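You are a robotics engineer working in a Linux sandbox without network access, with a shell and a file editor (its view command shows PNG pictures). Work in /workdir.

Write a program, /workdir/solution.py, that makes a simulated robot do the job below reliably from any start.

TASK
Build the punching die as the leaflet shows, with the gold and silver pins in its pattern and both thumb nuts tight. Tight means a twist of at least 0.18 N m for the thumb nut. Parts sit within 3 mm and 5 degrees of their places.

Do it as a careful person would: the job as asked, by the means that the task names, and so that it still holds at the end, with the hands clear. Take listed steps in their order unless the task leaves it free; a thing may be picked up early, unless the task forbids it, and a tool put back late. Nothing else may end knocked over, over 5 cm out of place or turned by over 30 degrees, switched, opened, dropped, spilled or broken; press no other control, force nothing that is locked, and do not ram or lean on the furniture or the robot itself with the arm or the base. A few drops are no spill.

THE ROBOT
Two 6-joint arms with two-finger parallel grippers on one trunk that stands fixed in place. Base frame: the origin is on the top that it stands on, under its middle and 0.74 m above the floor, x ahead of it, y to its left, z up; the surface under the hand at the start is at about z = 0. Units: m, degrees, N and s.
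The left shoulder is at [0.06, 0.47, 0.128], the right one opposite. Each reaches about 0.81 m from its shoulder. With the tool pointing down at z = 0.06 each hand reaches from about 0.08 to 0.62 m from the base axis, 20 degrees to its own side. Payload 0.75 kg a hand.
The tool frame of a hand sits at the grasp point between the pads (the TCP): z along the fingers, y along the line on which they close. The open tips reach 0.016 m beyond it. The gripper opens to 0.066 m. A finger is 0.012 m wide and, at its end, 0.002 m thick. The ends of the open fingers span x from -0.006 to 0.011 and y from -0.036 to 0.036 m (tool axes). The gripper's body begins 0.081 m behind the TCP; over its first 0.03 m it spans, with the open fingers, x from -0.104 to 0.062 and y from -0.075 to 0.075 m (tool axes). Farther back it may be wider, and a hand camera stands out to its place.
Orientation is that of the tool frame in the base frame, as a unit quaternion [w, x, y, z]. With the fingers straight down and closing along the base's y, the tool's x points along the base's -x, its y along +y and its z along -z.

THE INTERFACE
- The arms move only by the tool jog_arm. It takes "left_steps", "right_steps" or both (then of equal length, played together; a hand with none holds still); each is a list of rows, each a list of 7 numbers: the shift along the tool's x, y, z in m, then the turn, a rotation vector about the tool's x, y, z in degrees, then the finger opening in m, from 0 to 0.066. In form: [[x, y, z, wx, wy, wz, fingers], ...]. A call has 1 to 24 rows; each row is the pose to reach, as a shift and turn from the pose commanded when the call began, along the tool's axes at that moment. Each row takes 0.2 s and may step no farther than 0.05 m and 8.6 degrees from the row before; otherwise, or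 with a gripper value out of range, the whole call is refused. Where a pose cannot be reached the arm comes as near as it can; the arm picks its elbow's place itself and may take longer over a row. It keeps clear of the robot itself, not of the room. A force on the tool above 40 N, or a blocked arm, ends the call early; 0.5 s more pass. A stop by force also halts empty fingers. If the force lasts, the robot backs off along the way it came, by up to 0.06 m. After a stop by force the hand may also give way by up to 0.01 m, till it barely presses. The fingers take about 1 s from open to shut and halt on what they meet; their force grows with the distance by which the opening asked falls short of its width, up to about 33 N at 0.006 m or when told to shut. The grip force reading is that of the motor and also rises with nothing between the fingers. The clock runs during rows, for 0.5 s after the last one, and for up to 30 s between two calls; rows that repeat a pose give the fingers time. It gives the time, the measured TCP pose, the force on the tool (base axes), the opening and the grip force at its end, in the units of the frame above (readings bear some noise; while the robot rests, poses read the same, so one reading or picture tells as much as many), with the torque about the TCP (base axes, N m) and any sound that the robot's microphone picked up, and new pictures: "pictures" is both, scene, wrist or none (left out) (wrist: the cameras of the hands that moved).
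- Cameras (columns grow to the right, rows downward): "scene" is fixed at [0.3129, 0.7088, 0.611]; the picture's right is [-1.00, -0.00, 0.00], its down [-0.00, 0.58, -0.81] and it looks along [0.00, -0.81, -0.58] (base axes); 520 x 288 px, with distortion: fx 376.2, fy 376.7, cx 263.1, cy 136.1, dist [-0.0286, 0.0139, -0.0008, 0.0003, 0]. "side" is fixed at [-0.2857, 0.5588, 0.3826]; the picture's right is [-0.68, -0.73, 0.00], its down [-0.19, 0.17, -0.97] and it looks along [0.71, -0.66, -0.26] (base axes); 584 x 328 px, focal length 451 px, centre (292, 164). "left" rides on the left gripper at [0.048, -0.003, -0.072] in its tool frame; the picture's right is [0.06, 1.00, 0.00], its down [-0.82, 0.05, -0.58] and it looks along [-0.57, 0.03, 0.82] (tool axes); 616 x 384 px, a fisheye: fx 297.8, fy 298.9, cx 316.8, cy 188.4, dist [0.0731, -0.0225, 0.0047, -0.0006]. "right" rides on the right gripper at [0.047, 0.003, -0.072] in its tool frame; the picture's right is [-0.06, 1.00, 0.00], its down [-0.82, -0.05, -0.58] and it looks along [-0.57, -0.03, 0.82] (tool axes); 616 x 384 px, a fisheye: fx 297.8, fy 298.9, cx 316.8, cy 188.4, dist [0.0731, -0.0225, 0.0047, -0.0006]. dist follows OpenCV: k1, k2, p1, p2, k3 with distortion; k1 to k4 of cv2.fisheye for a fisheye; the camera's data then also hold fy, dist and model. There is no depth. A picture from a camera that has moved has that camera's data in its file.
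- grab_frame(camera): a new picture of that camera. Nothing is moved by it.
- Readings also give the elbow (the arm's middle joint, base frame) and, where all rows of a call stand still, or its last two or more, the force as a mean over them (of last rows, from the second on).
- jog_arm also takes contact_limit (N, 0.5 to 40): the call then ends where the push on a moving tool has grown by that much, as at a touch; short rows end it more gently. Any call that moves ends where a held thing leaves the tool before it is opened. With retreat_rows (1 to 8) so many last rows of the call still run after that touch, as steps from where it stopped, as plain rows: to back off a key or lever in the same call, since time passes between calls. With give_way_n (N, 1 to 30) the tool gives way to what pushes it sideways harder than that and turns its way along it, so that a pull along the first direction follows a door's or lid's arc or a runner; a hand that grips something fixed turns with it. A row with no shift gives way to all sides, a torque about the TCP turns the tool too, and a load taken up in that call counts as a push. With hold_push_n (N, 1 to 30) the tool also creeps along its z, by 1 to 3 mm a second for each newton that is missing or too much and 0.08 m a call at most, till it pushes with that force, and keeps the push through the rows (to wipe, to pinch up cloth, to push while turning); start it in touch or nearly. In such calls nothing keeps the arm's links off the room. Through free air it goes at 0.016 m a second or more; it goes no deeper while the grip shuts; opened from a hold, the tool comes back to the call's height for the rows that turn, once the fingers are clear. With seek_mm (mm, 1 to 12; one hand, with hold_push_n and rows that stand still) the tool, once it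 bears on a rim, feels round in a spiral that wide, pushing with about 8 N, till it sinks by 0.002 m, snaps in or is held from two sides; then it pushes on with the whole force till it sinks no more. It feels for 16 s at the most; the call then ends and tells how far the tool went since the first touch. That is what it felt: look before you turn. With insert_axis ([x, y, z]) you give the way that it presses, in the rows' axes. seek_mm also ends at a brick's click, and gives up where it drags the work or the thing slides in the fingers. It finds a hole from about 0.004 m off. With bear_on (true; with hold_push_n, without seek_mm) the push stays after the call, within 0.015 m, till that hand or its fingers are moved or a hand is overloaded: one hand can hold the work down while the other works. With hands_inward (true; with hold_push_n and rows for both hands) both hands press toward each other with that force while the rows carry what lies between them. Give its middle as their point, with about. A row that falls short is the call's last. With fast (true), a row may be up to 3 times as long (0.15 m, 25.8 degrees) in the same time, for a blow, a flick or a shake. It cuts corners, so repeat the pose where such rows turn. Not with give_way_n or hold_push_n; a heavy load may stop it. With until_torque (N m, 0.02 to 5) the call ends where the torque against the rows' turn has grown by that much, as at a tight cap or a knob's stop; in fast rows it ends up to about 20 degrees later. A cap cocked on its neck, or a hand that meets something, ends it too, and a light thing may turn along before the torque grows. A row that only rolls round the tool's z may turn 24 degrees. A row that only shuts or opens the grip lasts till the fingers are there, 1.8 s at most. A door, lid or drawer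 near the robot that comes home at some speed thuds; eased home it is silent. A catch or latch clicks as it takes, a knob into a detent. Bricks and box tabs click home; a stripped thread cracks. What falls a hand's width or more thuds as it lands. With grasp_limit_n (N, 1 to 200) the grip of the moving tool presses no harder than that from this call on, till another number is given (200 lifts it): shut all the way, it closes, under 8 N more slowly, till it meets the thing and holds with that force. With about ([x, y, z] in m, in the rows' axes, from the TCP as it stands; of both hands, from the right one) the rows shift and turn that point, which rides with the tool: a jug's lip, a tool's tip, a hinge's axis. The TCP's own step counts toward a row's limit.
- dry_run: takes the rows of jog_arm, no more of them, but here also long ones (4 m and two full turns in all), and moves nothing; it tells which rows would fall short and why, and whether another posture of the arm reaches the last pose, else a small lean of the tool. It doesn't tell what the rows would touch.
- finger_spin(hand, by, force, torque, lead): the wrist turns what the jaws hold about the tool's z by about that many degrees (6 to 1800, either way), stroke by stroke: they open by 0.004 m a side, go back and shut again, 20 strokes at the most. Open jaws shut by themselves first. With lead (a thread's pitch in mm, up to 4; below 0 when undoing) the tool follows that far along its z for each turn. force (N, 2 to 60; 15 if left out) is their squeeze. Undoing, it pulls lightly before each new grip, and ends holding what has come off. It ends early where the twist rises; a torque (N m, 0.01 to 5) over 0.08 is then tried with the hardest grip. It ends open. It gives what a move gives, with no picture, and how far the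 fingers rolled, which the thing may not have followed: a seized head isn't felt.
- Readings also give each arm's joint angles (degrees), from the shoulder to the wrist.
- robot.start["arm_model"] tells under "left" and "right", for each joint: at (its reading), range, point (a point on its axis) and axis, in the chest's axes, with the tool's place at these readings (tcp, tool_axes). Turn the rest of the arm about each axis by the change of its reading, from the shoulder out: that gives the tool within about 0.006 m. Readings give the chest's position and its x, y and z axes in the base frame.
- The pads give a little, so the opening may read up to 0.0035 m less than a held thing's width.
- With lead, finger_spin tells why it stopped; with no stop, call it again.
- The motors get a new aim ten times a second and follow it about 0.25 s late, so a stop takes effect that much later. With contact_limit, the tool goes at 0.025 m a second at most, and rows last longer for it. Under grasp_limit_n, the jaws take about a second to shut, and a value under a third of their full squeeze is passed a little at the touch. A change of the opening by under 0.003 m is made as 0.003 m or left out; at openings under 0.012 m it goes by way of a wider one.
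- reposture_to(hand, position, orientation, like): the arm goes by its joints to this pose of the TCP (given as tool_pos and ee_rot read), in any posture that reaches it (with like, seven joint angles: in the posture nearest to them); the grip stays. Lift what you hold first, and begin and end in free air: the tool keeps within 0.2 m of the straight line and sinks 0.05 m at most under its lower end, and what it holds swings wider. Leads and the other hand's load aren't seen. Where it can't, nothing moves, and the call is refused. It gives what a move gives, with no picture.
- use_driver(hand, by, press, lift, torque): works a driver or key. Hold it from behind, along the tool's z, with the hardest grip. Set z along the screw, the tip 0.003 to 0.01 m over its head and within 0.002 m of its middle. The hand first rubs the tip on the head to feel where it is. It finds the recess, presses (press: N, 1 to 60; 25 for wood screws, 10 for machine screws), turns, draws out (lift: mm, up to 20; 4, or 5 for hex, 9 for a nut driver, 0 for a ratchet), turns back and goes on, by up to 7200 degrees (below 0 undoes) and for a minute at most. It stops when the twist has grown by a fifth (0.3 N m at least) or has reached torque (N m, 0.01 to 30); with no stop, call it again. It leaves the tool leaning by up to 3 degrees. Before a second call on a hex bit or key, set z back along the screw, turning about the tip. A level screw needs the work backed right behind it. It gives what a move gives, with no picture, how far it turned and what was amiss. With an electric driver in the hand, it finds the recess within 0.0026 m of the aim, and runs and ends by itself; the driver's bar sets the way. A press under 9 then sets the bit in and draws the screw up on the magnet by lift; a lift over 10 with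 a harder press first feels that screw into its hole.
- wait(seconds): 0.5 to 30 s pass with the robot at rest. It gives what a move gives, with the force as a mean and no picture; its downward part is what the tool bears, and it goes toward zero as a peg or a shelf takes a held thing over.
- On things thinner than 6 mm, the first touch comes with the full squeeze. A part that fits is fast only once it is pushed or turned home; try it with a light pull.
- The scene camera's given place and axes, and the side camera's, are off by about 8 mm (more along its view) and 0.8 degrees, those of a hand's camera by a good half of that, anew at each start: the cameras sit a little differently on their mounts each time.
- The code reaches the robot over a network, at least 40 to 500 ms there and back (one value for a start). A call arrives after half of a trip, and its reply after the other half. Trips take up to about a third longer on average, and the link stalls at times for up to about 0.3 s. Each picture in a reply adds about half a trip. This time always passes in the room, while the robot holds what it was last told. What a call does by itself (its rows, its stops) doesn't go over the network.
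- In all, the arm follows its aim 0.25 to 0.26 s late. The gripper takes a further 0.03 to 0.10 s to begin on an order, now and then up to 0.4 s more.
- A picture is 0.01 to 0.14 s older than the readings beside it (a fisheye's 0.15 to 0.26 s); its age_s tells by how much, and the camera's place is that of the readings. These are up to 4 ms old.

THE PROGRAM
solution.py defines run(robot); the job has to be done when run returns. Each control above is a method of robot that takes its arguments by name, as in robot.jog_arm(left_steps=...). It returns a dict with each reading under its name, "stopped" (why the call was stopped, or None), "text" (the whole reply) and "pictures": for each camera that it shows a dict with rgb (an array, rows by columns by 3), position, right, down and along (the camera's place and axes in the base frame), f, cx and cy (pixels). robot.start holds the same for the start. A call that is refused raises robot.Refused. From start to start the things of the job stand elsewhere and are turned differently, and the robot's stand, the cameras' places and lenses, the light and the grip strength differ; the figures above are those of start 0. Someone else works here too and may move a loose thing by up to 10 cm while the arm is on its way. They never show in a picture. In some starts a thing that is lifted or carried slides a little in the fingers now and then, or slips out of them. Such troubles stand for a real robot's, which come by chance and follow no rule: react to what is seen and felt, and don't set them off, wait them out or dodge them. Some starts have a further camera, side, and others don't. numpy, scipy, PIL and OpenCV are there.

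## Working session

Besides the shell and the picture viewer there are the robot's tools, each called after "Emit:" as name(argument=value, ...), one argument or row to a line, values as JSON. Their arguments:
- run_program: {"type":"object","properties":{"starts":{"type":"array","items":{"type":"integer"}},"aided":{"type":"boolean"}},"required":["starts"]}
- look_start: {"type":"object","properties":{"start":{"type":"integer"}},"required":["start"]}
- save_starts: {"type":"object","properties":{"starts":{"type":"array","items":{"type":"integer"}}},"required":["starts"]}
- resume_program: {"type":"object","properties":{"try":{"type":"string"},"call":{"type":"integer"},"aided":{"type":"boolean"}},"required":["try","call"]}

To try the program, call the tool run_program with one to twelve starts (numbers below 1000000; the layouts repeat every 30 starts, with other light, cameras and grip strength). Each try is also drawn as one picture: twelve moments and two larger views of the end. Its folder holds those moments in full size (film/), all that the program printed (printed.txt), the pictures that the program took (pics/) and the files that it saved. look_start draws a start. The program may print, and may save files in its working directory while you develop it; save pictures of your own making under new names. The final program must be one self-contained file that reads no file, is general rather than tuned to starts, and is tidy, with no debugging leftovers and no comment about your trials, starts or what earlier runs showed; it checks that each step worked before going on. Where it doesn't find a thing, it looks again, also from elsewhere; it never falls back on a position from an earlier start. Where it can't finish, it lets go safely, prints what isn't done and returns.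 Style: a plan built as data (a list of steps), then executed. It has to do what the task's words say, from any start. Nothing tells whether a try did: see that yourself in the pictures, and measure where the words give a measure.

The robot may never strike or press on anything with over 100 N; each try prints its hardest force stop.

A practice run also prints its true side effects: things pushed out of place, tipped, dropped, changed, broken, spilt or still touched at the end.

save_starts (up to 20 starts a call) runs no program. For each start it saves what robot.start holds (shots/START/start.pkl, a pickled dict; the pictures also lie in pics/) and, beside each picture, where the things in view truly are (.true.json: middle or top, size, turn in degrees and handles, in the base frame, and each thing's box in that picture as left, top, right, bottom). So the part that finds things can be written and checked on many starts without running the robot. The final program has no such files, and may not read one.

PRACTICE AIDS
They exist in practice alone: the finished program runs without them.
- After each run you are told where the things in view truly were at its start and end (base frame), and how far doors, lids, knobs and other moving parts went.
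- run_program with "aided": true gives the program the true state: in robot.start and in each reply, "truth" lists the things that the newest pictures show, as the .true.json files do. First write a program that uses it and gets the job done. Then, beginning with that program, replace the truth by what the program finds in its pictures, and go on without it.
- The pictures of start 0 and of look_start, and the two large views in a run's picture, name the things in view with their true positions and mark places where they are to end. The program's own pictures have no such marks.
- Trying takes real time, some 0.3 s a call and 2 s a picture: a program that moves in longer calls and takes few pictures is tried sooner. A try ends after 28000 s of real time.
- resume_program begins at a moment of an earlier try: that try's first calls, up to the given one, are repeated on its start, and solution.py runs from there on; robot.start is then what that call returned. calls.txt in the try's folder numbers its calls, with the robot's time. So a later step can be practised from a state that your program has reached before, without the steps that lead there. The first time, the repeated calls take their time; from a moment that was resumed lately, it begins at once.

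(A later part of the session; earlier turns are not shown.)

```bash
cd /workdir && cat src/e_arm.py
```

```text
# ---------------------------------------------------------------- the arms

CAMERA_MOUNTS = {'left': (47.4, -2.9, -71.9, -28.11, -26.41, 83.63),
                 'right': (47.6, 2.8, -71.9, -26.88, -28.55, 90.2)}
JOINT_SCATTER = np.array([0.08, 0.12, 0.18, 0.1, 0.16, 0.14])
SHOULDER, ROLL = np.eye(6)[[1, 5]]
SWING = 150                    # how far the last joint rolls either way
OPEN = 66
MAST = 186                     # the robot lets no hand nearer than this to its own axis


class Arm:
    """An arm with soft joints: each is told an angle that makes up for its sag and for its friction's drag."""

    def __init__(self, robot, world, name):
        self.robot, self.world, self.name = robot, world, name
        self.side = 1 if name == 'left' else -1
        self.joints = Joints(world, (60, 470 * self.side, 128))
        self.hand = Frame(world, self.joints, shift())
        self.camera = Frame(world, self.hand, twist(CAMERA_MOUNTS[name]))
        world.loosen(self.camera, (3, 3, 5, 0.4, 0.4, 0.4))
        self.sag = np.array([0, 1.28, 0.32, 0, 0, -0.05])
        self.drag = np.array([0.14, 1.18, 0.48, 0.18, 0.25, 0.2])
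        self.read(robot.start)
        strays = self.effect(self.hand.pose()[:3, 3]) / np.array([[6], [6], [3]])
        certainty = np.diag(np.array([1.5, 1.3, 1.3, 2.5, 2, 2]) ** -2) + strays.T @ strays
        world.doubt[self.joints.index, self.joints.index] = np.linalg.inv(certainty)
        self.told, self.grip = self.joints.angles.copy(), OPEN
        self.in_step, self.last_look = False, None

    def read(self, reply):
        """Take in a reply; the tool's pose refines the coarse joint readings."""
        axes = Rotation.from_quat(np.roll(reply[self.name + '_ee_rot'], -1)).as_matrix()
        tool = pose(np.array(reply[self.name + '_tool_pos']) * 1000, axes)
        angles = np.delete(reply[self.name + '_joint angles'], 2) * (-self.side, 1, 1, -self.side, 1, -self.side)
        T, twists = chain(self.joints.shoulder, angles)
        effect, miss = adjoint(inverse(T)) @ twists, untwist(inverse(T) @ tool)
        self.joints.angles = angles + np.linalg.solve(effect.T @ effect + 2 * np.eye(6), effect.T @ miss)
        self.opening = reply[self.name + '_grip_width'] * 1000
        if np.abs(miss).max() > 3: log('BAD READ', miss)  #D
        return reply

    def angles_for(self, T):
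        """Joint readings at which the hand truly is at T; None if it cannot get there."""
        angles = joint_angles(self.joints.shoulder, T @ inverse(self.hand.offset))
        if angles is not None and np.hypot(*carry(T, [(0, 0, 0), (0, 0, -WRIST_TO_TOOL)]).T[:2]).min() > MAST:
            angles -= self.joints.offset
            if ((angles > JOINT_RANGE[0]) & (angles < JOINT_RANGE[1])).all():
                return angles
        return None

    def reach(self, T):
        angles = self.angles_for(T)
        if angles is None:
            raise Trouble(f'a place is beyond the reach of the {self.name} arm')
        return angles

    def get_in_step(self):
        """Give an absolute order, so that later relative rows start from a known pose."""
        self.told = self.joints.angles - self.sag
        T = chain(self.joints.shoulder, self.told)[0]
        x, y, z, w = Rotation.from_matrix(T[:3, :3]).as_quat().tolist()
        self.read(self.robot.reposture_to(hand=self.name, position=(T[:3, 3] / 1000).tolist(),
                                          orientation=[w, x, y, z]))
        self.in_step = True

    def jog(self, moves, pictures='none'):
        """Send twists of the tool as the rows of one call."""
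        rows = [[*(move[:3] / 1000).tolist(), *move[3:].tolist(), float(self.grip) / 1000] for move in moves]
        reply = self.read(self.robot.jog_arm(**{self.name + '_steps': rows}, pictures=pictures))
        if reply['stopped'] or 'out of reach' in reply['text']:
            self.told, self.in_step = self.joints.angles.copy(), False
            raise Trouble(f'the {self.name} arm stopped early ({reply["stopped"] or "out of reach"})')
        return reply

    def play(self, orders):
        """Go through a list of joint orders."""
        rows, before = [], self.told
        for order in orders:
            move = untwist(inverse(chain(self.joints.shoulder, before)[0]) @ chain(self.joints.shoulder, order)[0])
            count = int(max(np.linalg.norm(move[:3]) / 45, np.linalg.norm(move[3:]) / 8)) + 1
            rows.extend(np.linspace(before, order, count + 1)[1:])
            before = order
        for first in range(0, len(rows), 24):
            batch, origin = rows[first:first + 24], inverse(chain(self.joints.shoulder, self.told)[0])
            before = self.joints.angles  #D
            self.jog([untwist(origin @ chain(self.joints.shoulder, row)[0]) for row in batch])
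            reply = self.robot.last  #D
            self.told = batch[-1]
            MOVES.append(dict(hand=self.name, before=before, rows=batch, after=self.joints.angles, grip=self.grip, w=self.opening, call=self.robot.count, t=reply['time_s'], F=reply[self.name + '_ft_force'], held=[t.kind.name for t in self.world.things if t.base is self.hand]))  #D

    def follow(self, path, free=True):
        """Run along a list of joint angles; in free air, learn sag and drag from where that ends."""
        at, way, orders = self.joints.angles, np.zeros(6), []
        for angles in path:
            moves = np.abs(angles - at) > 0.03
            way, at = np.where(moves, np.sign(angles - at), way), np.where(moves, angles, at)
            orders.append(at - self.sag + way * self.drag)
        self.play(orders + orders[-1:])
        MOVES[-1].update(way=way, goal=at, free=free, sag=self.sag, drag=self.drag)  #D
        if free and self.in_step:
            lesson = np.clip(at - self.joints.angles, -0.6, 0.6) * 0.15
            self.sag, self.drag = self.sag - lesson * np.abs(way), np.clip(self.drag + lesson * way, 0.05, 2)

    def straight(self, start, end, pace):
        """Joint angles along a straight line, about pace mm apart and closer toward its end."""
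        move = untwist(inverse(start) @ end)
        count = int(max(np.linalg.norm(move[:3]) / pace, np.linalg.norm(move[3:]) / 6) * 1.3) + 1
        return [self.reach(between(start, end, part)) for part in eased(count)]

    def slide(self, goal, pace=10, free=True):
        self.follow(self.straight(self.hand.pose(), goal, pace), free)

    def raised(self, T, level):
        """T lifted to a level, and drawn toward the shoulder as far as the reach demands."""
        T = shift(z=max(level - T[2, 3], 0)) @ T
        inward = np.append((self.joints.shoulder - T[:3, 3])[:2], 0)
        for part in np.arange(0, 0.5, 0.01):
            angles = self.angles_for(shift(*inward * part) @ T)
            if angles is not None and angles[2] > JOINT_RANGE[0, 2] + 10:
                return shift(*inward * part) @ T
        raise Trouble(f'the {self.name} arm cannot get over the work')

    def travel(self, goal, level):
        """Up to a level, across by the joints, and down to the goal."""
        start = self.hand.pose()
        up, over = self.raised(start, level), self.raised(goal, level)
        path = self.straight(start, up, 20) if up[2, 3] > start[2, 3] + 2 else []
        a, b = self.angles_for(up), self.angles_for(over)
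        count = int(max(np.linalg.norm((up - over)[:3, 3]) / 25, np.abs(b - a).max() / 7) * 1.3) + 1
        path += [a + (b - a) * part for part in eased(count)]
        if over[2, 3] > goal[2, 3]:
            path += self.straight(over, goal, 20)
        self.follow(path)
        if not self.in_step:
            self.get_in_step()

    def effect(self, point):
        """How a point that rides with the hand moves per degree of each joint."""
        twists = self.joints.sway()
        return twists[:3] + np.cross(twists[3:].T, point).T * DEG

    def hover(self, goal, height):
        """The pose from which a dip by that height leads to the goal."""
        arm_length = np.linalg.norm((goal[:3, 3] - self.joints.shoulder)[:2])
        angles = self.reach(goal) + self.joints.offset - SHOULDER * height / arm_length / DEG
        return chain(self.joints.shoulder, angles)[0] @ self.hand.offset

    def aim(self, goal, points, within, height, tries):
        """Hover so that a dip takes points that ride with the hand to their places at the goal.

        The joints move in small jumps, so only those are moved that are worth their scatter.
        """
        places = carry(goal, points)
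        weights = np.r_[np.tile((1, 1, 0.3), len(places)) / np.sqrt(len(places)), np.multiply((0.6, 0.6, 0.1), within)]
        for _ in range(tries):
            now = self.hand.pose()
            at, slant = carry(now, points), goal[:3, :3] @ untwist(inverse(now) @ goal)[3:]
            effect = np.vstack([*map(self.effect, at), self.joints.sway()[3:]])
            miss = np.r_[(places - at).ravel(), slant]
            fall, above = -effect[2:-3:3].mean(0), -miss[2:-3:3].mean()
            miss -= effect[:, 1] * above / fall[1]
            effect -= np.outer(effect[:, 1], fall / fall[1])
            log('  aim', miss, above)  #D
            miss, effect = miss * weights, effect * weights[:, None]
            if np.linalg.norm(miss[:-3]) < within and np.linalg.norm(miss) < 1.5 * within and above > height - 2:
                return
            scatter, best = ((effect * JOINT_SCATTER) ** 2).sum(0) * 0.3, (np.inf, None)
            for used in np.indices((2, 1, 2, 2, 2, 2)).reshape(6, -1).T:
                step = np.linalg.solve((effect * used).T @ (effect * used) + 0.02 * np.eye(6), used * (miss @ effect))
                best = min(best, (((miss - effect @ step) ** 2).sum() + scatter @ used, step), key=lambda b: b[0])
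            step = best[1]
            if not -1.5 < above - fall @ step - height < 3:
                step[1] = (above - fall @ step - height) / fall[1]
            log('     step', step)  #D
            self.follow([self.joints.angles + step])

    def dip(self, depth, slack=0.7, push=4):
        """Lower the hand by the shoulder alone: the other joints stay stuck, so it does not stray.

        Gives what is left of the depth; a hand that is held up is told to go push mm farther.
        """
        start, fall = self.joints.angles, -self.effect(self.hand.pose()[:3, 3])[2]
        order = start - self.sag + SHOULDER * self.drag
        told = np.linspace(0, depth - 2, int(abs(depth) / 3) + 2)[1:]
        while True:
            self.play([order + SHOULDER * part / fall[1] for part in (*told, told[-1])])
            left = depth - (self.joints.angles - start) @ fall
            log('  dip', depth, 'told', told[-1], 'left', left)  #D
            if left < slack or told[-1] >= depth + push:
                return left
            told = [min(told[-1] + max(left, 1), depth + push)]

    def shake_down(self, depth):
        """Lower the hand slowly while it sways by a few mm, so that what it holds finds its way."""
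        fall, rows = -self.effect(self.hand.pose()[:3, 3])[2], np.arange(1, 24)
        orders = self.joints.angles - self.sag + SHOULDER * self.drag + np.outer(rows / 23, SHOULDER * depth / fall[1])
        orders[:, 0] += 0.4 * np.sin(2 * np.pi * rows * 4 / 23)
        orders[:, 4] += 0.8 * np.sin(2 * np.pi * rows * 6 / 23)
        self.play([*orders, orders[-1]])

        self.grip = opening
        self.play([self.joints.angles - self.sag] * 2)

    def roll_to(self, angle):
        """Turn the last joint alone; give the twist, in N m, with which it then bears clockwise."""
        way = angle - self.told[5]
        parts = np.linspace(0, way, int(abs(way) / 22) + 2)[1:]
        reply = self.jog(np.outer([*parts, way], ROLL))
        self.told = self.told + ROLL * way
        return -np.dot(reply[self.name + '_moment'], chain(self.joints.shoulder, self.joints.angles)[0][:3, 2])

    def view(self):
        """Take a picture. The hand's unexplained error is partly new wherever it has moved."""
        picture = self.jog([np.zeros(6)], 'wrist')['pictures'][self.name]
        now, keep = self.hand.pose(), 0
        if self.last_look is not None:
            move = untwist(inverse(self.last_look) @ now)
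            keep = 0.98 * np.exp(-np.linalg.norm(move[:3]) / 400 - np.linalg.norm(move[3:]) / 150)
        self.hand.offset, self.last_look = twist(untwist(self.hand.offset) * keep), now
        self.world.fade(self.hand, keep)
        self.world.loosen(self.hand, np.sqrt(1 - keep ** 2) * np.array([1, 1, 1, 0.25, 0.25, 0.25]))
        view = View(picture, self.camera)
        view.mask_fingers(self.opening)
        view.call = self.robot.count; view.opening = self.opening  #D
        return view


def eased(count):
    """Parts of a way, with a soft start and stop."""
    parts = np.arange(1, count + 1) / count
    return parts - np.sin(2 * np.pi * parts) / (4 * np.pi)
```

```bash
cd /workdir && sed -n 1,290p src/f_job.py
```

```text
# ---------------------------------------------------------------- seeing

SEEN = 0.45                    # share of a thing's outline that has to lie on edges
OVER_ALL = POST_TOP + 22       # what travels keeps above this height
PADS = shift(3, 0, 12)         # where the pads bear, in the tool frame

# Standard deviations of twists.
ON_TABLE = np.array([1, 1, 0.02, 0.005, 0.005, 1])
FALLEN = np.array([0, 0, 7, 2, 3, 0])
SEATED = np.array([0.3, 0.3, 0.1, 0.4, 0.4, 0])
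SLID = np.array([3, 0.2, 4, 1, 4, 0.5])

# Places of the hand (x, y, z, yaw) from which the left or the right camera overlooks the table.
LOOKOUTS = {'left': ((265, 150, 290, 0), (215, 230, 260, 0), (350, 170, 260, 0), (170, 130, 270, 0)),
            'right': ((265, -150, 290, 0), (330, -365, 290, 90), (380, -170, 250, 0), (170, -130, 270, 0))}


class Bench:
    """The arms, the things on the table, and the ways to look at them."""

    def __init__(self, robot):
        self.world = world = World()
        self.arms = {name: Arm(robot, world, name) for name in ('left', 'right')}
        self.one = {kind: Thing(world, kind) for kind in (DIE, TRAY, RACK, *BARS)}
        self.die, self.tray, self.rack = self.one[DIE], self.one[TRAY], self.one[RACK]
        riders = [Thing(world, kind, self.tray, offset) for kind, offset in ON_TRAY]
        riders += [Thing(world, GOLD_PIN, self.rack, shift(x, 0, RACK_FLOOR - 2)) for x in RACK_HOLES]
        for thing in riders:
            world.loosen(thing, SEATED + (0, 0, 2 * (thing.kind in PINS), 0, 0, 0))
        self.missed = None

    def riders(self, base):
        return [thing for thing in self.world.things if thing.rides_on(base) and thing is not base]

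    def room(self, points, but):
        """Distance from points to the nearest thing, other than those left out."""
        return min(thing.kind.shape.distance(carry(inverse(thing.pose()), points))
                   for thing in self.world.things if thing.known and thing not in but)

    def match(self, view, things, need=SEEN):
        """Fit things to a view; the map keeps the result only if the first of them is there."""
        saved = self.world.save()
        snap(self, view, things)  #D
        shares = self.world.fit(view, things)
        overlay(self, view, things, shares, saved)  #D
        if shares[0] < need:
            self.world.restore(saved)
            return {}
        return dict(zip(things, shares))

    def wake(self, hand):
        """Find out how the camera sits on the hand, from the fingers in its picture."""
        arm = self.arms[hand]
        arm.get_in_step()
        view = arm.view()
        fingers = Thing(self.world, Kind('fingers', finger_shape(arm.opening), (0, 0, 0), ''), arm.hand)
        seen = self.match(view, [fingers])
        self.world.things.remove(fingers)
        if not seen:
            raise Trouble(f'the {hand} camera does not show its fingers')

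    def make_way(self, arm):
        for other in self.arms.values():
            if other is not arm and other.hand.pose()[1, 3] * other.side < 350:
                other.travel(flat(240, 400 * other.side, 200, 0) @ DOWN, 200)

    def spot(self, view, thing):
        """Look for a thing anywhere in a view. One view says little about tilts, so doubt is kept."""
        before, was_known, best = self.world.save(), thing.known, (0.6, None)
        group, heading = [thing, *self.riders(thing)], yaw_of(thing.pose()) if thing.known else 90
        height = RAIL_TOP / 2 if thing.fallen else RAIL_TOP * (thing.kind in BARS)
        for guess in candidates(view, thing.kind, height, 3):
            ways = sorted((guess, guess @ turn(z=180)), key=lambda T: -np.cos((yaw_of(T) - heading) * DEG))
            for T in ways[:1 + (thing is self.tray and not was_known)]:
                self.world.put(thing, None, T, ON_TABLE * (60, 60, 1, 1, 1, 20) + FALLEN * thing.fallen)
                self.world.anchor(view, thing, 4)
                rough = self.world.doubt.copy()
                snap(self, view, group)  #D
                shares = self.world.fit(view, group)
                overlay(self, view, group, shares, before)  #D
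                share = (shares[0] + np.median(shares)) / 2
                middle = carry(thing.pose(), [(0, 0, thing.kind.height / 2)])
                if share > best[0] and not (thing.fallen and self.room(middle, group) < 0):
                    self.world.doubt = rough
                    self.world.anchor(view, thing, 1.5)
                    best = share, self.world.save()
                self.world.restore(before)
            if best[0] > 0.8:
                break
        thing.known = was_known
        if best[1]:
            self.world.restore(best[1])
            for member in group:
                member.known = True
        return best[1] is not None

    def overlook(self, arm, thing):
        """A pose of the hand from which its camera has the whole length of a thing in view."""
        x, y = thing.pose()[:2, 3]
        bearing = np.arctan2(y - arm.joints.shoulder[1], x - arm.joints.shoulder[0]) / DEG
        yaw = bearing + (yaw_of(thing.pose()) - bearing) % 180 - 90
        return arm.raised(flat(x, y, 260, yaw) @ shift(-35) @ DOWN, 0)

    def search(self, arm, thing, first=0):
        """Look from one place after another until a thing has been seen from end to end."""
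        places = [flat(*place) @ DOWN for place in np.roll(LOOKOUTS[arm.name], -first, 0)]
        self.make_way(arm)
        arm.grip = OPEN
        for place in [None] * (thing.known or thing.fallen) + places:
            for closer in (False, True):
                arm.travel(self.overlook(arm, thing) if closer or place is None else place, OVER_ALL + 60)
                view = arm.view()
                if not self.spot(view, thing):
                    break
                ends = carry(thing.pose(), [(x * thing.kind.length / 2, 0, thing.kind.height) for x in (-1, 1)])
                if closer or view.shows(view.pixels(ends)).all():
                    return True
        return False

    def find(self, hand, kind, first=0):
        if not self.search(self.arms[hand], self.one[kind], first):
            raise Trouble(f'the {kind.name} is nowhere to be seen')

    def find_again(self, thing):
        """Search for a thing that has been moved or has fallen, with the free hands, the nearer one first."""
        arms = sorted(self.arms.values(), key=lambda arm: -arm.side * thing.pose()[1, 3])
        if not any(self.search(arm, thing) for arm in arms if not self.riders(arm.hand)):
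            raise Trouble(f'the {thing.kind.name} is nowhere to be seen')
        log('found again', thing.kind, untwist(thing.pose()))  #D

    def learn_arm(self, hand):
        """See the die from several sides: how it seems to move tells the errors of the joint readings."""
        arm = self.arms[hand]
        self.find(hand, DIE)
        for x, y, z, yaw in ((40, 35, 210, 0), (170, 0, 170, -70), (110, 30, 135, 10)):
            arm.travel(self.die.pose() @ flat(x * arm.side, y, z, yaw * arm.side - 90) @ DOWN, OVER_ALL)
            self.observe(arm, self.die, (0.1, 4))
            log('learn', arm.joints.offset, untwist(self.die.pose())[[0, 1, 5]])  #D

    def sort_pins(self):
        """Tell the gold pins in the rack from the silver ones: they are longer, so their heads stand higher."""
        pins = self.riders(self.rack)
        for along, ahead in ((-70, -40), (70, -40), (-30, 10), (30, 10), (-120, -60), (120, -60)):
            arm = self.arms['left' if along > 0 else 'right']
            x, y, _ = carry(self.rack.pose(), (along, 0, 0))
            self.make_way(arm)
            arm.travel(arm.raised(shift(x + ahead, y, 190) @ DOWN, 0), OVER_ALL)
            self.observe(arm, self.rack, (2, 8))
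            pins.sort(key=lambda pin: pin.offset[2, 3])
            log('heights', np.array([pin.offset[2, 3] for pin in self.riders(self.rack)]))  #D
            if along > 0 and pins[4].offset[2, 3] - pins[3].offset[2, 3] > 1.8:
                for number, pin in enumerate(pins):
                    pin.kind = SILVER_PIN if number < 4 else GOLD_PIN
                    self.world.put(pin, self.rack, self.rack.pose() @ shift(pin.offset[0, 3], 0, RACK_FLOOR), SEATED)
                return
        raise Trouble('the gold pins cannot be told from the silver ones')

    def observe(self, arm, thing, doubts=(2, 6)):
        """Measure a thing on the table, and all that rides on it, from where the hand is."""
        view = arm.view()
        for doubt in doubts:
            self.world.loosen(thing, ON_TABLE * (doubt, doubt, 1, 1, 1, doubt / 3))
            view.shares = self.match(view, [thing, *self.riders(thing)])
            if view.shares:
                return view
        self.missed = thing
        raise Trouble(f'the {thing.kind.name} is not where it was')

    def look_at(self, arm, part, doubts):
        """Measure a part that lies somewhere, along with what it lies on."""
        if self.observe(arm, part.base or part, doubts).shares[part] < 0.35:
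            if part.base is self.tray:
                self.missed, part.fallen = part, True
            raise Trouble(f'the {part.kind.name} is not where it was')

    def measure_held(self, arm, part, view, looseness):
        """Find out how a part lies between the pads; if it is not where it was, it may have slid."""
        before = carry(part.offset, part.kind.feet)  #D
        for sigmas, need in ((looseness, 0.7 if part.kind in BARS else SEEN), (SLID, SEEN)):
            self.world.loosen(part, sigmas, arm.hand.pose() @ PADS)
            if self.match(view, [part], need):
                log('  held', untwist(inverse(PADS) @ part.offset @ DOWN)[:3], carry(part.offset, part.kind.feet) - before, 'w', arm.opening)  #D
                return
        raise Trouble(f'the {part.kind.name} has slipped')


# ---------------------------------------------------------------- handling

# Where one try after another aims, along the tool's x and y, in units of the part's play.
FEELERS = np.array(((0, 0), (0, 0), (-1, 0), (1, 0), (0, -1), (0, 1), (-2, 0), (2, 0)))
TIGHT, TIGHT_ENOUGH = 0.3, 0.24        # N m as read, of which the wrist's friction is about 0.04
NUT_BEARS = 84.5                       # below this height a nut may meet the pressure bar


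class Hands(Bench):
    """Taking, carrying and fitting parts."""

    def choose(self, arm, options, opening, but, rise):
        """Of (cost, hand pose) pairs, the pose with the easiest reach and room for the gripper, or None."""
        least, best, points = np.inf, None, gripper_points(opening)
        for cost, T in options:
            angles = arm.angles_for(shift(z=rise) @ T)
            if angles is not None and arm.angles_for(T) is not None:
                cost += max(50 - angles[2], 0) + abs(angles[5]) / 30
                if cost < least and (room := self.room(carry(T, points), but)) > 0.5:
                    least, best = min((least, best), (cost + 3 * max(8 - room, 0), T), key=lambda pair: pair[0])
        if best is not None: log('choose', least, self.room(carry(best, points), but), arm.angles_for(best))  #D
        return best

    def grip_for(self, arm, part):
        """The hand's pose for the best grip on a part. A nut is taken on the axis of the last joint."""
        kind = part.kind
        tips = max(kind.tips, 0.6 - part.pose()[2, 3])
        options = [(lean / 2 + abs(along) / 4, part.pose() @ flat(along, 0, tips + 4, yaw) @ turn(y=-lean) @ DOWN
                    @ inverse(PADS) @ shift(3 * (kind is NUT)))
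                   for along in ((0,) if kind.round else (0, -20, 20, -40, 40, -60, 60)) for yaw in kind.headings
                   for lean in ((0, 10, 20) if kind in PINS else (0,))]
        return self.choose(arm, options, kind.width + 12, (part, part.base), 40)

    def close_in(self, arm, part):
        """Bring the open fingers round a part."""
        kind, hold = part.kind, self.grip_for(arm, part)
        if hold is None:
            raise Trouble(f'the {arm.name} hand cannot get at the {kind.name}')
        log('pick', kind.name)  #D
        grip, height = inverse(part.pose()) @ hold, kind.height - kind.tips + 4
        above = shift(z=height + 20) @ hold
        self.make_way(arm)
        arm.grip = OPEN if self.room(carry(above, gripper_points(OPEN)), [part]) > 6 else kind.width + 12
        arm.travel(above, OVER_ALL + 16)
        self.look_at(arm, part, (2, 6))
        arm.grip = kind.width + 12
        arm.slide(arm.hover(part.pose() @ grip, height))
        self.look_at(arm, part, (0.2, 2))
        arm.aim(part.pose() @ grip, carry(PADS, kind.feet / 5), 0.8, height, 6)
        arm.dip((arm.hand.pose() - part.pose() @ grip)[2, 3], push=2)
        self.look_at(arm, part, (0.2, 2))
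        log('closed in', untwist(inverse(grip) @ inverse(part.pose()) @ arm.hand.pose()))  #D

    def shut_on(self, arm, part):
        arm.set_grip(0)
        log('grip', arm.opening)  #D
        if not part.kind.fits(arm.opening):
            raise Trouble(f'the fingers missed the {part.kind.name}')

    def pick(self, arm, part):
        """Take a part, which the fingers draw to their middle, and lift it."""
        self.close_in(arm, part)
        self.shut_on(arm, part)
        hand = arm.hand.pose()
        lies = inverse(hand) @ part.pose()
        pinched = (inverse(lies) @ PADS)[:3, 3] * (not part.kind.round, 0, 1)
        centred = hand @ shift(y=-carry(lies, pinched)[1]) @ lies
        self.world.put(part, arm.hand, centred, (0.7, 0.4, 0.5, 1, 1, 1), hand @ PADS)
        part.fallen = False
        arm.slide(shift(z=40) @ hand, free=False)
        if part.kind not in PINS:
            self.measure_held(arm, part, arm.view(), (0.3, 0.1, 0.3, 0.2, 0.5, 0.2))

    def travel_with(self, arm, part, goal):
        """Carry a part over everything to where the hand is at the goal."""
        arm.travel(goal, OVER_ALL + (goal - goal @ part.offset)[2, 3] - min(part.kind.tips, 0))

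    def let_go(self, arm, width):
        arm.set_grip(width + 10)
        arm.slide(shift(z=max(30, OVER_ALL - arm.hand.pose()[2, 3])) @ arm.hand.pose(), free=False)

    def set_down(self, arm, part):
        """Put a part on a free spot of the table that both hands can reach."""
        kind, line = part.kind, np.linspace(*part.kind.feet[[0, -1]], 9) + (0, 0, 5)
        spots = [flat(x, y, 0, 90) for x in range(210, 400, 10) for y in range(-90, 100, 15)]
        spots = [T for T in spots
                 if all(a.angles_for(shift(*T[:2, 3], 90) @ DOWN) is not None for a in self.arms.values())]
        spot = max(spots, key=lambda T: min(self.room(carry(T, line), [part]), 45) - abs(T[1, 3]) / 20 - T[0, 3] / 50)
        options = [(0, spot @ turn(z=yaw) @ inverse(part.offset)) for yaw in kind.headings]
        hold = self.choose(arm, options, kind.width + 10, [part], 50)
        if hold is None:
            raise Trouble(f'there is no room to put the {kind.name} down')
        self.make_way(arm)
        self.travel_with(arm, part, arm.hover(hold, 8 - min(kind.tips, 0)))
        self.measure_held(arm, part, arm.view(), (1, 0.2, 1, 0.5, 1.5, 0))
        arm.dip(part.pose()[2, 3] + 1.5, push=1)
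        log('down', untwist(part.pose()))  #D
        self.world.put(part, None, flat(*part.pose()[:2, 3], 0, yaw_of(part.pose())), ON_TABLE)
        self.let_go(arm, kind.width)

    def fetch(self, arm, part):
        """Get a part into the hand, by way of the other hand if need be."""
        other, = (other for other in self.arms.values() if other is not arm)
        if not part.known:
```

```bash
cd /workdir && sed -n 290,545p src/f_job.py
```

```text
        if not part.known:
            self.find_again(part)
        if not part.rides_on(arm.hand):
            if not part.rides_on(other.hand) and self.grip_for(arm, part) is None:
                self.pick(other, part)
            if part.rides_on(other.hand):
                self.set_down(other, part)
            self.pick(arm, part)

    def foot_height(self, part, onto):
        return carry(inverse(onto.pose()) @ part.pose(), part.kind.feet)[:, 2].max()

    def thread(self, arm, part, onto, x, mouth, seat):
        """Start a held part on its post or in its hole. Gives the hand's pose for each height of the part."""
        kind = part.kind
        options = [(0, onto.pose() @ flat(x, 0, seat, yaw) @ inverse(part.offset)) for yaw in kind.headings]
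        hold = self.choose(arm, options, kind.width + 10, (part, onto), mouth - seat + 25)
        if hold is None:
            raise Trouble(f'the {arm.name} hand cannot get at the place of the {kind.name}')
        heading = yaw_of(inverse(onto.pose()) @ hold @ part.offset)
        log('thread', kind.name)  #D

        def goal(z, y=0):
            return onto.pose() @ flat(x, y, z, heading) @ inverse(part.offset)

        self.make_way(arm)
        for attempt, nudge in enumerate(FEELERS * kind.play):
            aside = arm.raised(goal(mouth + 20, 65), 0)
            if attempt:
                arm.travel(aside, aside[2, 3])
            else:
                self.travel_with(arm, part, aside)
            self.measure_held(arm, part, self.observe(arm, self.die), (0.6, 0.2, 0.6, 0.5, 1.5, 0.3))
            arm.travel(arm.hover(goal(mouth), 4), goal(mouth + 16)[2, 3])
            if kind.round:
                self.observe(arm, self.die, (0.1, 2))
            arm.aim(goal(mouth) @ shift(*nudge), carry(part.offset, kind.feet), 0.3 if kind in PINS else 0.45, 3.5, 16)
            left = arm.dip(self.foot_height(part, onto) - mouth + 7, slack=3, push=1)
            if attempt and left > 4:
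                arm.shake_down(3)
            if kind is NUT:
                arm.roll_to(SWING)
            self.measure_held(arm, part, arm.view(), (0.3, 0.1, 0.3, 0.2, 0.2 if kind in PINS else 1.5, 0.2))
            log('dipped', attempt, carry(inverse(onto.pose() @ flat(x, 0, mouth, heading)) @ part.pose(), kind.feet) - kind.feet)  #D
            if self.foot_height(part, onto) < mouth - (0.8 if kind is NUT else 3):
                return goal
            if kind is NUT:
                arm.roll_to(-SWING)
        raise Trouble(f'the {kind.name} does not go in')

    def work_down(self, arm, bar, goal, level):
        """Shake a bar down past a level; where an end catches, ease it back and try a little aside."""
        for nudge in FEELERS:
            arm.slide(arm.hover(goal(level), 4.5), 6, free=False)
            arm.aim(goal(level) @ shift(*nudge), carry(bar.offset, bar.kind.feet), 0.5, 3.5, 2)
            arm.shake_down(self.foot_height(bar, self.die) - level + 5)
            self.measure_held(arm, bar, arm.view(), (0.3, 0.1, 0.3, 0.2, 2, 0.2))
            log('worked', level, nudge, carry(inverse(self.die.pose()) @ bar.pose(), bar.kind.feet)[:, 1:])  #D
            if self.foot_height(bar, self.die) < level - 1.5:
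                return
        raise Trouble(f'the {bar.kind.name} jams on the posts')

    def lower(self, arm, part, goal, seat):
        """Bring a part that has been started down to its seat; a nut stays where its thread has caught."""
        if part.kind in BARS:
            for level in sorted({POST_STEP, seat + 6}, reverse=True):
                self.work_down(arm, part, goal, level)
        elif part.kind is not NUT:
            arm.slide(arm.hover(goal(seat), 3), 6, free=False)
            left = arm.dip((arm.hand.pose() - goal(seat))[2, 3] + 0.5, push=3)
            log('seated', left)  #D
            if left > 6:
                arm.shake_down(left)

    def sits(self, arm, part, place, at_hand):
        """Whether a part shows at its place on the die, from where the hand is or else from other sides."""
        for yaw in [None] * at_hand + [-90, -90 - 60 * arm.side]:
            if yaw is not None:
                look = self.die.pose() @ flat(place[0, 3], 0, OVER_ALL + 15, yaw) @ shift(-15) @ DOWN
                arm.grip = OPEN
                arm.travel(arm.raised(look, 0), OVER_ALL)
            self.world.put(part, self.die, self.die.pose() @ place, (0.3, 0.3, 2, 0.1, 0.1, 0.05))
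            share = self.observe(arm, self.die).shares[part]
            log('mounted', share, untwist(inverse(place) @ part.offset))  #D
            if share > SEEN and (part.offset - place)[2, 3] < (3.5 if part.kind in PINS else 2):
                self.world.put(part, self.die, self.die.pose() @ place, (0.3, 0.3, 0.1, 0.05, 0.05, 0.1))
                return True
        self.lose(part)
        return False

    def lose(self, part):
        self.world.put(part, None, flat(*part.pose()[:2, 3], 0, yaw_of(part.pose())), ON_TABLE)
        part.known, part.fallen = False, True

    def stroke(self, arm, nut, bears):
        """Roll a gripped nut on, in shorter steps as it comes to bear; give the highest twist."""
        peak, end, twists = 0, SWING, []
        while arm.told[5] < end - 1 and peak < TIGHT:
            step = 6 if bears or peak > 0.16 else 20 if nut.offset[2, 3] < NUT_BEARS else 100
            step = min(step, end - arm.told[5])
            twists.append(arm.roll_to(arm.told[5] + step))
            peak = max(twists)
            nut.nudge(np.array([0, 0, -step / 360 * PITCH * (peak < 0.2), 0, 0, 0]))
            if peak > 0.2:
                end = min(end, arm.told[5] + 50)
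        log('stroke', np.array(twists), 'w', arm.opening)  #D
        return peak


class Job(Hands):
    """The steps of the plan, and what is done after a mishap."""

    part = None

    def mount(self, kind, hand, onto, x, mouth, seat):
        """Fetch a part, start it at the height of the mouth, lower it to its seat and see that it sits."""
        arm, onto = self.arms[hand], self.one[onto]
        place = shift(x, 0, seat + (0 if onto is self.die else onto.offset[2, 3]))
        self.part = part = self.part or min(
            (thing for thing in self.world.things if thing.kind is kind and not thing.rides_on(self.die)),
            key=lambda thing: np.linalg.norm(thing.pose()[:3, 3] - arm.joints.shoulder))
        over_place = np.linalg.norm((self.die.pose() @ place - part.pose())[:2, 3]) < 8
        if over_place and not part.rides_on(arm.hand) and self.sits(arm, part, place, False):
            return
        self.fetch(arm, part)
        if onto is not self.die:
            self.world.loosen(onto, (0.2, 0.2, 0, 0, 0, 0.08))
        self.lower(arm, part, self.thread(arm, part, onto, x, mouth, seat), seat)
        self.world.put(part, self.die, self.die.pose() @ place, SEATED)
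        self.let_go(arm, kind.width)
        if not self.sits(arm, part, place, True):
            raise Trouble(f'the {kind.name} does not sit in its place')

    def screw(self, hand, down_to=0):
        """Turn the nut on that hand's post, stroke by stroke, until it is down to a height or tight."""
        arm, peaks = self.arms[hand], []
        nut, = (part for part in self.riders(self.die) if part.kind is NUT and part.offset[0, 3] * arm.side > 0)
        self.world.loosen(nut, (0, 0, 1, 0, 0, 0))
        self.close_in(arm, nut)
        for _ in range(16):
            arm.set_grip(NUT.width + 12)
            arm.roll_to(-SWING)
            idle = arm.robot.last[hand + '_moment'][2]  #D
            self.world.loosen(nut, (0, 0, 0.3, 0, 0, 0))
            self.look_at(arm, nut, (0.3, 2))
            log('nut at', hand, nut.offset[2, 3], 'idle', idle, 'die', untwist(self.die.pose())[[0, 1, 5]])  #D
            if nut.offset[2, 3] < down_to:
                return self.let_go(arm, NUT.width)
            hold = nut.pose() @ shift(z=NUT.tips + FINGER_TIP[2]) @ DOWN
            hold = hold @ turn(z=yaw_of(inverse(hold) @ arm.hand.pose()))
            arm.aim(hold, [(0, 0, PADS[2, 3])], 0.5, 0, 4)
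            if (high := (arm.hand.pose() - hold)[2, 3]) > 1:
                arm.dip(high + 0.5, push=1)
            log('  on nut', untwist(inverse(hold) @ arm.hand.pose()))  #D
            self.shut_on(arm, nut)
            peaks.append(self.stroke(arm, nut, max(peaks, default=0) > 0.16))
            if nut.offset[2, 3] < NUT_BEARS and (peaks[-1] >= TIGHT or sum(p >= TIGHT_ENOUGH for p in peaks) > 2):
                return self.let_go(arm, NUT.width)
        raise Trouble(f'the {hand} thumb nut does not get tight')

    def stand_clear(self):
        self.make_way(None)

    def take_stock(self):
        """Find out what the hands still hold, and lift them clear."""
        for arm in self.arms.values():
            arm.set_grip(arm.grip)
            for part in self.riders(arm.hand):
                if not part.kind.fits(arm.opening):
                    self.lose(part)
            if arm.grip == 0 and not self.riders(arm.hand):
                arm.set_grip(arm.opening + 10)
            arm.travel(arm.raised(arm.hand.pose(), OVER_ALL + 50), 0)

    def carry_out(self, step, mishaps):
        """Do one step of the plan, trying it again after a mishap. Gives what went wrong in the end, if anything."""
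        self.part, mishap = None, None
        for _ in range(6):
            try:
                if mishap:
                    self.take_stock()
                    missed, self.missed = self.missed, None
                    if missed:
                        self.find_again(missed)
                getattr(self, step[0])(*step[1:])
                return None
            except mishaps as error:
                mishap = error
                log('TROUBLE', error); print('trouble', step[:3], self.arms['left'].robot.count, str(error)[:90])  #D
        return mishap

    def give_up(self, mishaps):
        """Put down what the hands hold and take them out of the way."""
        try:
            self.take_stock()
            for arm in self.arms.values():
                for part in self.riders(arm.hand):
                    self.set_down(arm, part)
            self.stand_clear()
        except mishaps as error:
            print(f'The hands could not be cleared: {error}.')


# ---------------------------------------------------------------- the plan

def on_posts(kind, seat):
    return [('mount', kind, hand, DIE, x, POST_TOP, seat) for hand, x in POSTS.items()]


def over_posts(kind, seat):
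    return 'mount', kind, 'right', DIE, 0, POST_TOP, seat


def in_holes(kind, holes):
    return [('mount', kind, 'left' if hole <= 4 else 'right', PIN_CARRIER, PIN_HOLES[hole - 1], 8, 18 - kind.height)
            for hole in holes]


PLAN = [
    ('wake', 'left'),
    ('wake', 'right'),
    ('learn_arm', 'right'),
    *(('find', 'right', bar, 1) for bar in BARS),
    ('find', 'right', RACK, 2),
    ('learn_arm', 'left'),
    ('find', 'left', TRAY, 1),
    ('sort_pins',),
    *on_posts(SPACER, 18),
    over_posts(GUIDE_BAR, 23),
    *on_posts(BUFFER, 37),
    over_posts(PIN_CARRIER, 57),
    *in_holes(GOLD_PIN, (1, 3, 8, 6)),
    *in_holes(SILVER_PIN, (7, 5, 2, 4)),
    over_posts(PRESSURE_BAR, 75),
    *on_posts(NUT, 89),
    ('screw', 'right', NUT_BEARS),
    ('screw', 'left'),
    ('screw', 'right'),
    ('screw', 'left'),
    ('stand_clear',),
]


def describe(step):
    return ' '.join(getattr(word, 'name', word) for word in step[:3] if isinstance(word, (str, Kind)))


def run(robot):
    job, mishaps = Job(robot), (Trouble, robot.Refused, np.linalg.LinAlgError)
    for number, step in enumerate(PLAN):
        mishap = job.carry_out(step, mishaps)
        if mishap:
            print(f'Stopped because {mishap}. Not done: {"; ".join(map(describe, PLAN[number:-1]))}.')
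            job.give_up(mishaps)
            return
    print('The punching die is built and both thumb nuts are tight.')
```

```bash
cd /workdir && cat src/b_shape.py
```

```text
# ---------------------------------------------------------------- shapes

class Shape:
    """Points along the edges of a body.

    boxes are (length, width, bottom, top), cylinders (x, y, radius, bottom, top) and
    their chamfers at the bottom and the top,
    holes and rims (x, y, radius, height); a hole is darker than the face around it.
    lines are (start, end, count) and show from all sides.
    """

    def __init__(self, boxes=(), cylinders=(), holes=(), rims=(), lines=()):
        self.boxes = np.array([[[-a / 2, -b / 2, c], [a / 2, b / 2, d]] for a, b, c, d in boxes])
        self.cylinders, unit, rows, flanks = [], np.eye(3), [], []

        def add(points, step, face, other_face, dark=0):
            columns = [np.broadcast_to(v, points.shape) for v in (points, step, face, other_face)]
            rows.append(np.c_[(*columns, np.full(len(points), dark))])

        def line(start, end, count, face, other_face):
            step = np.subtract(end, start) / count
            add(start + step * (np.arange(count)[:, None] + 0.5), step, face, other_face)

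        def circle(x, y, radius, z):
            count = int(np.clip(radius * 3.5, 16, 40))
            angle = np.arange(count) * 2 * np.pi / count
            out = np.c_[np.cos(angle), np.sin(angle), np.zeros(count)]
            return out * radius + (x, y, z), np.cross(unit[2], out) * radius * angle[1], out

        for box in self.boxes:
            for i, j, k in ((0, 1, 2), (1, 2, 0), (2, 0, 1)):
                for u, v in ((0, 0), (0, 1), (1, 0), (1, 1)):
                    start = unit[j] * box[u, j] + unit[k] * box[v, k]
                    line(start + unit[i] * box[0, i], start + unit[i] * box[1, i],
                         int(max(3, (box[1, i] - box[0, i]) / 4)),
                         unit[j] * (2 * u - 1), unit[k] * (2 * v - 1))
        for x, y, radius, bottom, top, *chamfers in cylinders:
            for z, way, chamfer in zip((bottom, top), (-1, 1), chamfers):
                points, step, out = circle(x, y, radius, z - way * chamfer)
                add(points, step, out, way * unit[2] + out * (chamfer > 0))
                if chamfer:
                    points, step, out = circle(x, y, radius - chamfer, z)
                    add(points, step, way * unit[2], way * unit[2] + out)
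            bottom, top = bottom + chamfers[0], top - chamfers[1]
            self.cylinders.append((x, y, radius, bottom, top))
            count = int(max(3, (top - bottom) / 1.5))
            step = (top - bottom) / count
            flanks += [(x, y, radius, bottom + step * (i + 0.5), step, side)
                       for i in range(count) for side in (-1, 1)]
        for dark, circles in enumerate((rims, holes)):
            for ring in circles:
                add(*circle(*ring)[:2], unit[2], unit[2], dark)
        for start, end, count in lines:
            line(start, end, count, unit[2], -unit[2])
        self.rows, self.flanks = np.vstack(rows), np.array(flanks).reshape(-1, 6)

    def outline(self, eye):
        """Edge points that face the eye, the step to the next point, and which lie on a hole."""
        sight = eye - self.rows[:, :3]
        facing = np.maximum((sight * self.rows[:, 6:9]).sum(1), (sight * self.rows[:, 9:12]).sum(1))
        rows = self.rows[facing > 0.18 * np.linalg.norm(sight, axis=1)]
        x, y, radius, z, step, side = self.flanks.T
        reach = np.hypot(eye[0] - x, eye[1] - y) + 1e-9
        angle = np.arctan2(eye[1] - y, eye[0] - x) + side * np.arccos(np.minimum(radius / reach, 1))
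        flanks = np.c_[x + radius * np.cos(angle), y + radius * np.sin(angle), z]
        return (np.vstack([rows[:, :3], flanks]), np.vstack([rows[:, 3:6], np.outer(step, (0, 0, 1))]),
                np.r_[rows[:, 12], 0 * z] > 0)

    def hides(self, points, eye, skin=0.15):
        """Which points cannot be seen from the eye because of this shape."""
        way, hidden = eye - points, np.zeros(len(points), bool)
        way[np.abs(way) < 1e-6] = 1e-6
        for low, high in self.boxes:
            a, b = (low + skin - points) / way, (high - skin - points) / way
            enter, leave = np.minimum(a, b).max(1), np.maximum(a, b).min(1)
            hidden |= (leave > np.maximum(enter, 0)) & (enter < 1)
        for x, y, radius, bottom, top in self.cylinders:
            off, square = points[:, :2] - (x, y), (way[:, :2] ** 2).sum(1)
            middle = -(off * way[:, :2]).sum(1) / square
            half = np.sqrt(np.maximum(middle ** 2 - ((off ** 2).sum(1) - (radius - skin) ** 2) / square, 0))
            a, b = (bottom + skin - points[:, 2]) / way[:, 2], (top - skin - points[:, 2]) / way[:, 2]
            enter = np.maximum(middle - half, np.minimum(a, b))
            leave = np.minimum(middle + half, np.maximum(a, b))
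            hidden |= (leave > np.maximum(enter, 0)) & (enter < 1)
        return hidden

    def distance(self, points):
        """How far the nearest of the points is from this shape; below zero inside it."""
        gaps = [np.maximum(low - points, points - high) for low, high in self.boxes]
        gaps += [np.c_[np.hypot(*(points[:, :2] - (x, y)).T) - radius,
                       np.maximum(bottom - points[:, 2], points[:, 2] - top)]
                 for x, y, radius, bottom, top in self.cylinders]
        return min((np.linalg.norm(np.maximum(g, 0), axis=1) + np.minimum(g.max(1), 0)).min() for g in gaps)


# Corners of the finger on the +y side in the tool frame, y counted from its pad.
FINGER_TIP = np.array([3.6, 0, 16])
FINGER = FINGER_TIP + np.array([[-25.17, 5.49, -56], [-4.87, -0.1, 0], [4.87, -0.05, 0],
                                [4.87, 2.22, 0], [16.61, 26.78, -58]])


def finger_corners(opening):
    return [(FINGER + (0, opening / 2, 0)) * (1, side, 1) for side in (-1, 1)]


def gripper_points(opening):
    """Points over the fingers, the camera and the underside of the gripper, in the tool frame."""
    up, a, b, side = (v.ravel() for v in np.meshgrid((0, 6, 14, 24, 36, 50, 62, 76, 90), (0, 0.5, 1),
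                                                     (0, 0.33, 0.67, 1), (-1, 1)))
    thickness = np.interp(up, (0, 55, 62), (2.2, 26, 42))
    fingers = np.c_[-4.9 - 0.36 * up + a * (9.8 + 0.56 * up), side * (opening / 2 + b * thickness), -up]
    camera = [(x, y, -84) for x in (30, 44, 58) for y in (-21, -7, 7, 21)]
    body = [(x, y, -97) for x in np.linspace(-108, 58, 12) for y in np.linspace(-75, 75, 11)]
    return np.vstack([fingers, camera, body]) + FINGER_TIP


def finger_shape(opening):
    lines = []
    for far, tip_far, tip_near, tip_outer, near in finger_corners(opening):
        for a, b, start, end, count in ((tip_outer, near, 0.03, 0.75, 40), (tip_far, far, 0.06, 0.75, 40),
                                        (tip_near, tip_far, 0.15, 0.85, 10)):
            lines.append((a + (b - a) * start, a + (b - a) * end, count))
    return Shape(lines=lines)


# ---------------------------------------------------------------- pictures

class View:
    """One picture of a hand's fisheye camera; free marks what the fingers leave in sight."""

    def __init__(self, picture, camera):
        self.image = picture['rgb'].astype(np.float32)
        self.height, self.width = self.image.shape[:2]
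        self.focal = np.array([picture['f'], picture['fy']])
        self.centre = np.array([picture['cx'], picture['cy']])
        self.lens = np.r_[np.array(picture['dist'])[::-1], 1]
        self.camera, self.free, self.layers = camera, np.ones((self.height, self.width), bool), {}

    def project(self, points):
        """Pixels of points given in the camera's frame."""
        off = np.hypot(points[..., 0], points[..., 1]) + 1e-9
        angle = np.arctan2(off, points[..., 2])
        bent = angle * np.polyval(self.lens, np.minimum(angle, 1.5) ** 2)
        return points[..., :2] * (bent / off)[..., None] * self.focal + self.centre

    def pixels(self, points):
        return self.project(carry(inverse(self.camera.pose()), points))

    def shows(self, pixels, behind_fingers=True):
        u, v = np.moveaxis(np.round(pixels).astype(int), -1, 0)
        inside = (u > 3) & (u < self.width - 4) & (v > 3) & (v < self.height - 4)
        return inside & self.free[v * inside, u * inside] if behind_fingers else inside

    def sample(self, pixels, image=None, smooth=cv2.INTER_LINEAR):
        return cv2.remap(self.image if image is None else image, pixels.astype(np.float32), None,
                         smooth, borderMode=cv2.BORDER_REPLICATE)

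    def mask_fingers(self, opening):
        mask = np.zeros(self.free.shape, np.uint8)
        for side, corners in zip((-1, 1), finger_corners(opening)):
            corners[0] += (corners[0] - corners[1]) * 0.18
            corners[4] += (corners[3] - corners[4]) * 0.09
            rim = np.vstack([np.linspace(a, b, 8) for a, b in zip(corners, corners[1:])])
            rim = self.project(carry(inverse(self.camera.offset), rim))
            out = rim[-1, 0] + side * 900
            rim = np.vstack([rim, (out, rim[-1, 1] - 40), (out, 900), (rim[0, 0], 900)])
            cv2.fillPoly(mask, [np.round(rim).astype(np.int32)], 1)
        self.free = cv2.dilate(mask, np.ones((7, 7), np.uint8)) == 0

    def edge_layers(self, blur):
        """Strength of edges in eight directions, spread over blur pixels."""
        if not self.layers:
            smooth = cv2.GaussianBlur(self.image, (0, 0), 0.8)
            gx, gy = (cv2.Sobel(smooth, -1, i, 1 - i, scale=1 / 8) for i in (1, 0))
            xx, xy, yy = (gx * gx).mean(2), (gx * gy).mean(2), (gy * gy).mean(2)
            self.layers[0] = []
            for angle in np.arange(8) * np.pi / 8:
                c, s = np.cos(angle), np.sin(angle)
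                across = np.maximum(c * c * xx + 2 * c * s * xy + s * s * yy, 0)
                edge = np.maximum(np.sqrt(across) - 1.5 * np.sqrt(np.maximum(xx + yy - across, 0)) - 0.4, 0)
                self.layers[0].append((edge / (edge + 2.5)).astype(np.float32))
        if blur not in self.layers:
            disc = cv2.getStructuringElement(cv2.MORPH_ELLIPSE, (blur // 2 * 2 + 1,) * 2)
            layers = [cv2.GaussianBlur(cv2.dilate(e, disc), (0, 0), 0.6 * blur) for e in self.layers[0]]
            self.layers[blur] = np.pad(layers, ((0, 0), (1, 1), (1, 1)), constant_values=0.15)
        return self.layers[blur]

    def search(self, marks, motion, blurs, count=2500):
        """The x, in standard deviations, for which marks moved by motion @ x lie best on edges."""
        chance, size = np.random.default_rng(0), motion.shape[2]
        mean, spread = np.zeros(size), np.eye(size)
        layer = np.round(np.arctan2(marks.normal[:, 1], marks.normal[:, 0]) / (np.pi / 8)).astype(np.int32) % 8
        motion, start = motion.astype(np.float32), marks.pixel.astype(np.float32) + 1.5
        weight = (marks.weight / marks.weight.sum()).astype(np.float32)
        for blur in blurs:
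            layers = self.edge_layers(blur)
            trials = (mean + chance.standard_normal((count, size)) @ spread.T).astype(np.float32)
            trials[0] = mean
            u, v = (np.clip(trials @ motion[:, i].T + start[:, i], 0, limit + 1).astype(np.int32)
                    for i, limit in enumerate((self.width, self.height)))
            score = layers.ravel()[(layer * (self.height + 2) + v) * (self.width + 2) + u] @ weight
            best = trials[np.argsort(0.002 * (trials ** 2).sum(1) - score)[:count // 40]]
            mean = (best[0] + best[:8].mean(0)) / 2
            spread = np.linalg.cholesky((best - mean).T @ (best - mean) * 1.2 / len(best)
                                        + 0.03 * spread @ spread.T + 1e-8 * np.eye(size))
        return best[0].astype(float)

    def nearest_edges(self, marks, reach):
        """Distance along each mark's normal to the best edge within reach, and that edge's strength."""
        steps = np.arange(-reach - 1.5, reach + 1.6, 0.5)
        across = marks.pixel[:, None] + marks.normal[:, None] * steps[:, None]
        along = (marks.normal[:, ::-1] * (1, -1) * np.where(marks.dark, 0.5, 1)[:, None])[:, None]
        colour = sum(self.sample(across + along * i, smooth=cv2.INTER_CUBIC) for i in (-1, 0, 1)) / 3
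        slope = (colour[:, 4:] - colour[:, :-4] + colour[:, 3:-1] - colour[:, 1:-3]) / 3
        slope = np.where(marks.dark[:, None], slope.mean(2), np.sqrt((slope ** 2).mean(2)))
        before, here, after, steps = slope[:, :-2], slope[:, 1:-1], slope[:, 2:], steps[3:-3]
        peaks = np.where((here >= before) & (here > after) & (here > 1), here, 0)
        best = np.arange(len(peaks)), (np.sqrt(peaks) * np.exp(-1.4 * (steps / reach) ** 2)).argmax(1)
        curve = np.minimum(before[best] - 2 * here[best] + after[best], -1e-6)
        fine = np.clip(0.25 * (before[best] - after[best]) / curve, -0.5, 0.5)
        return steps[best[1]] + fine, peaks[best]
```

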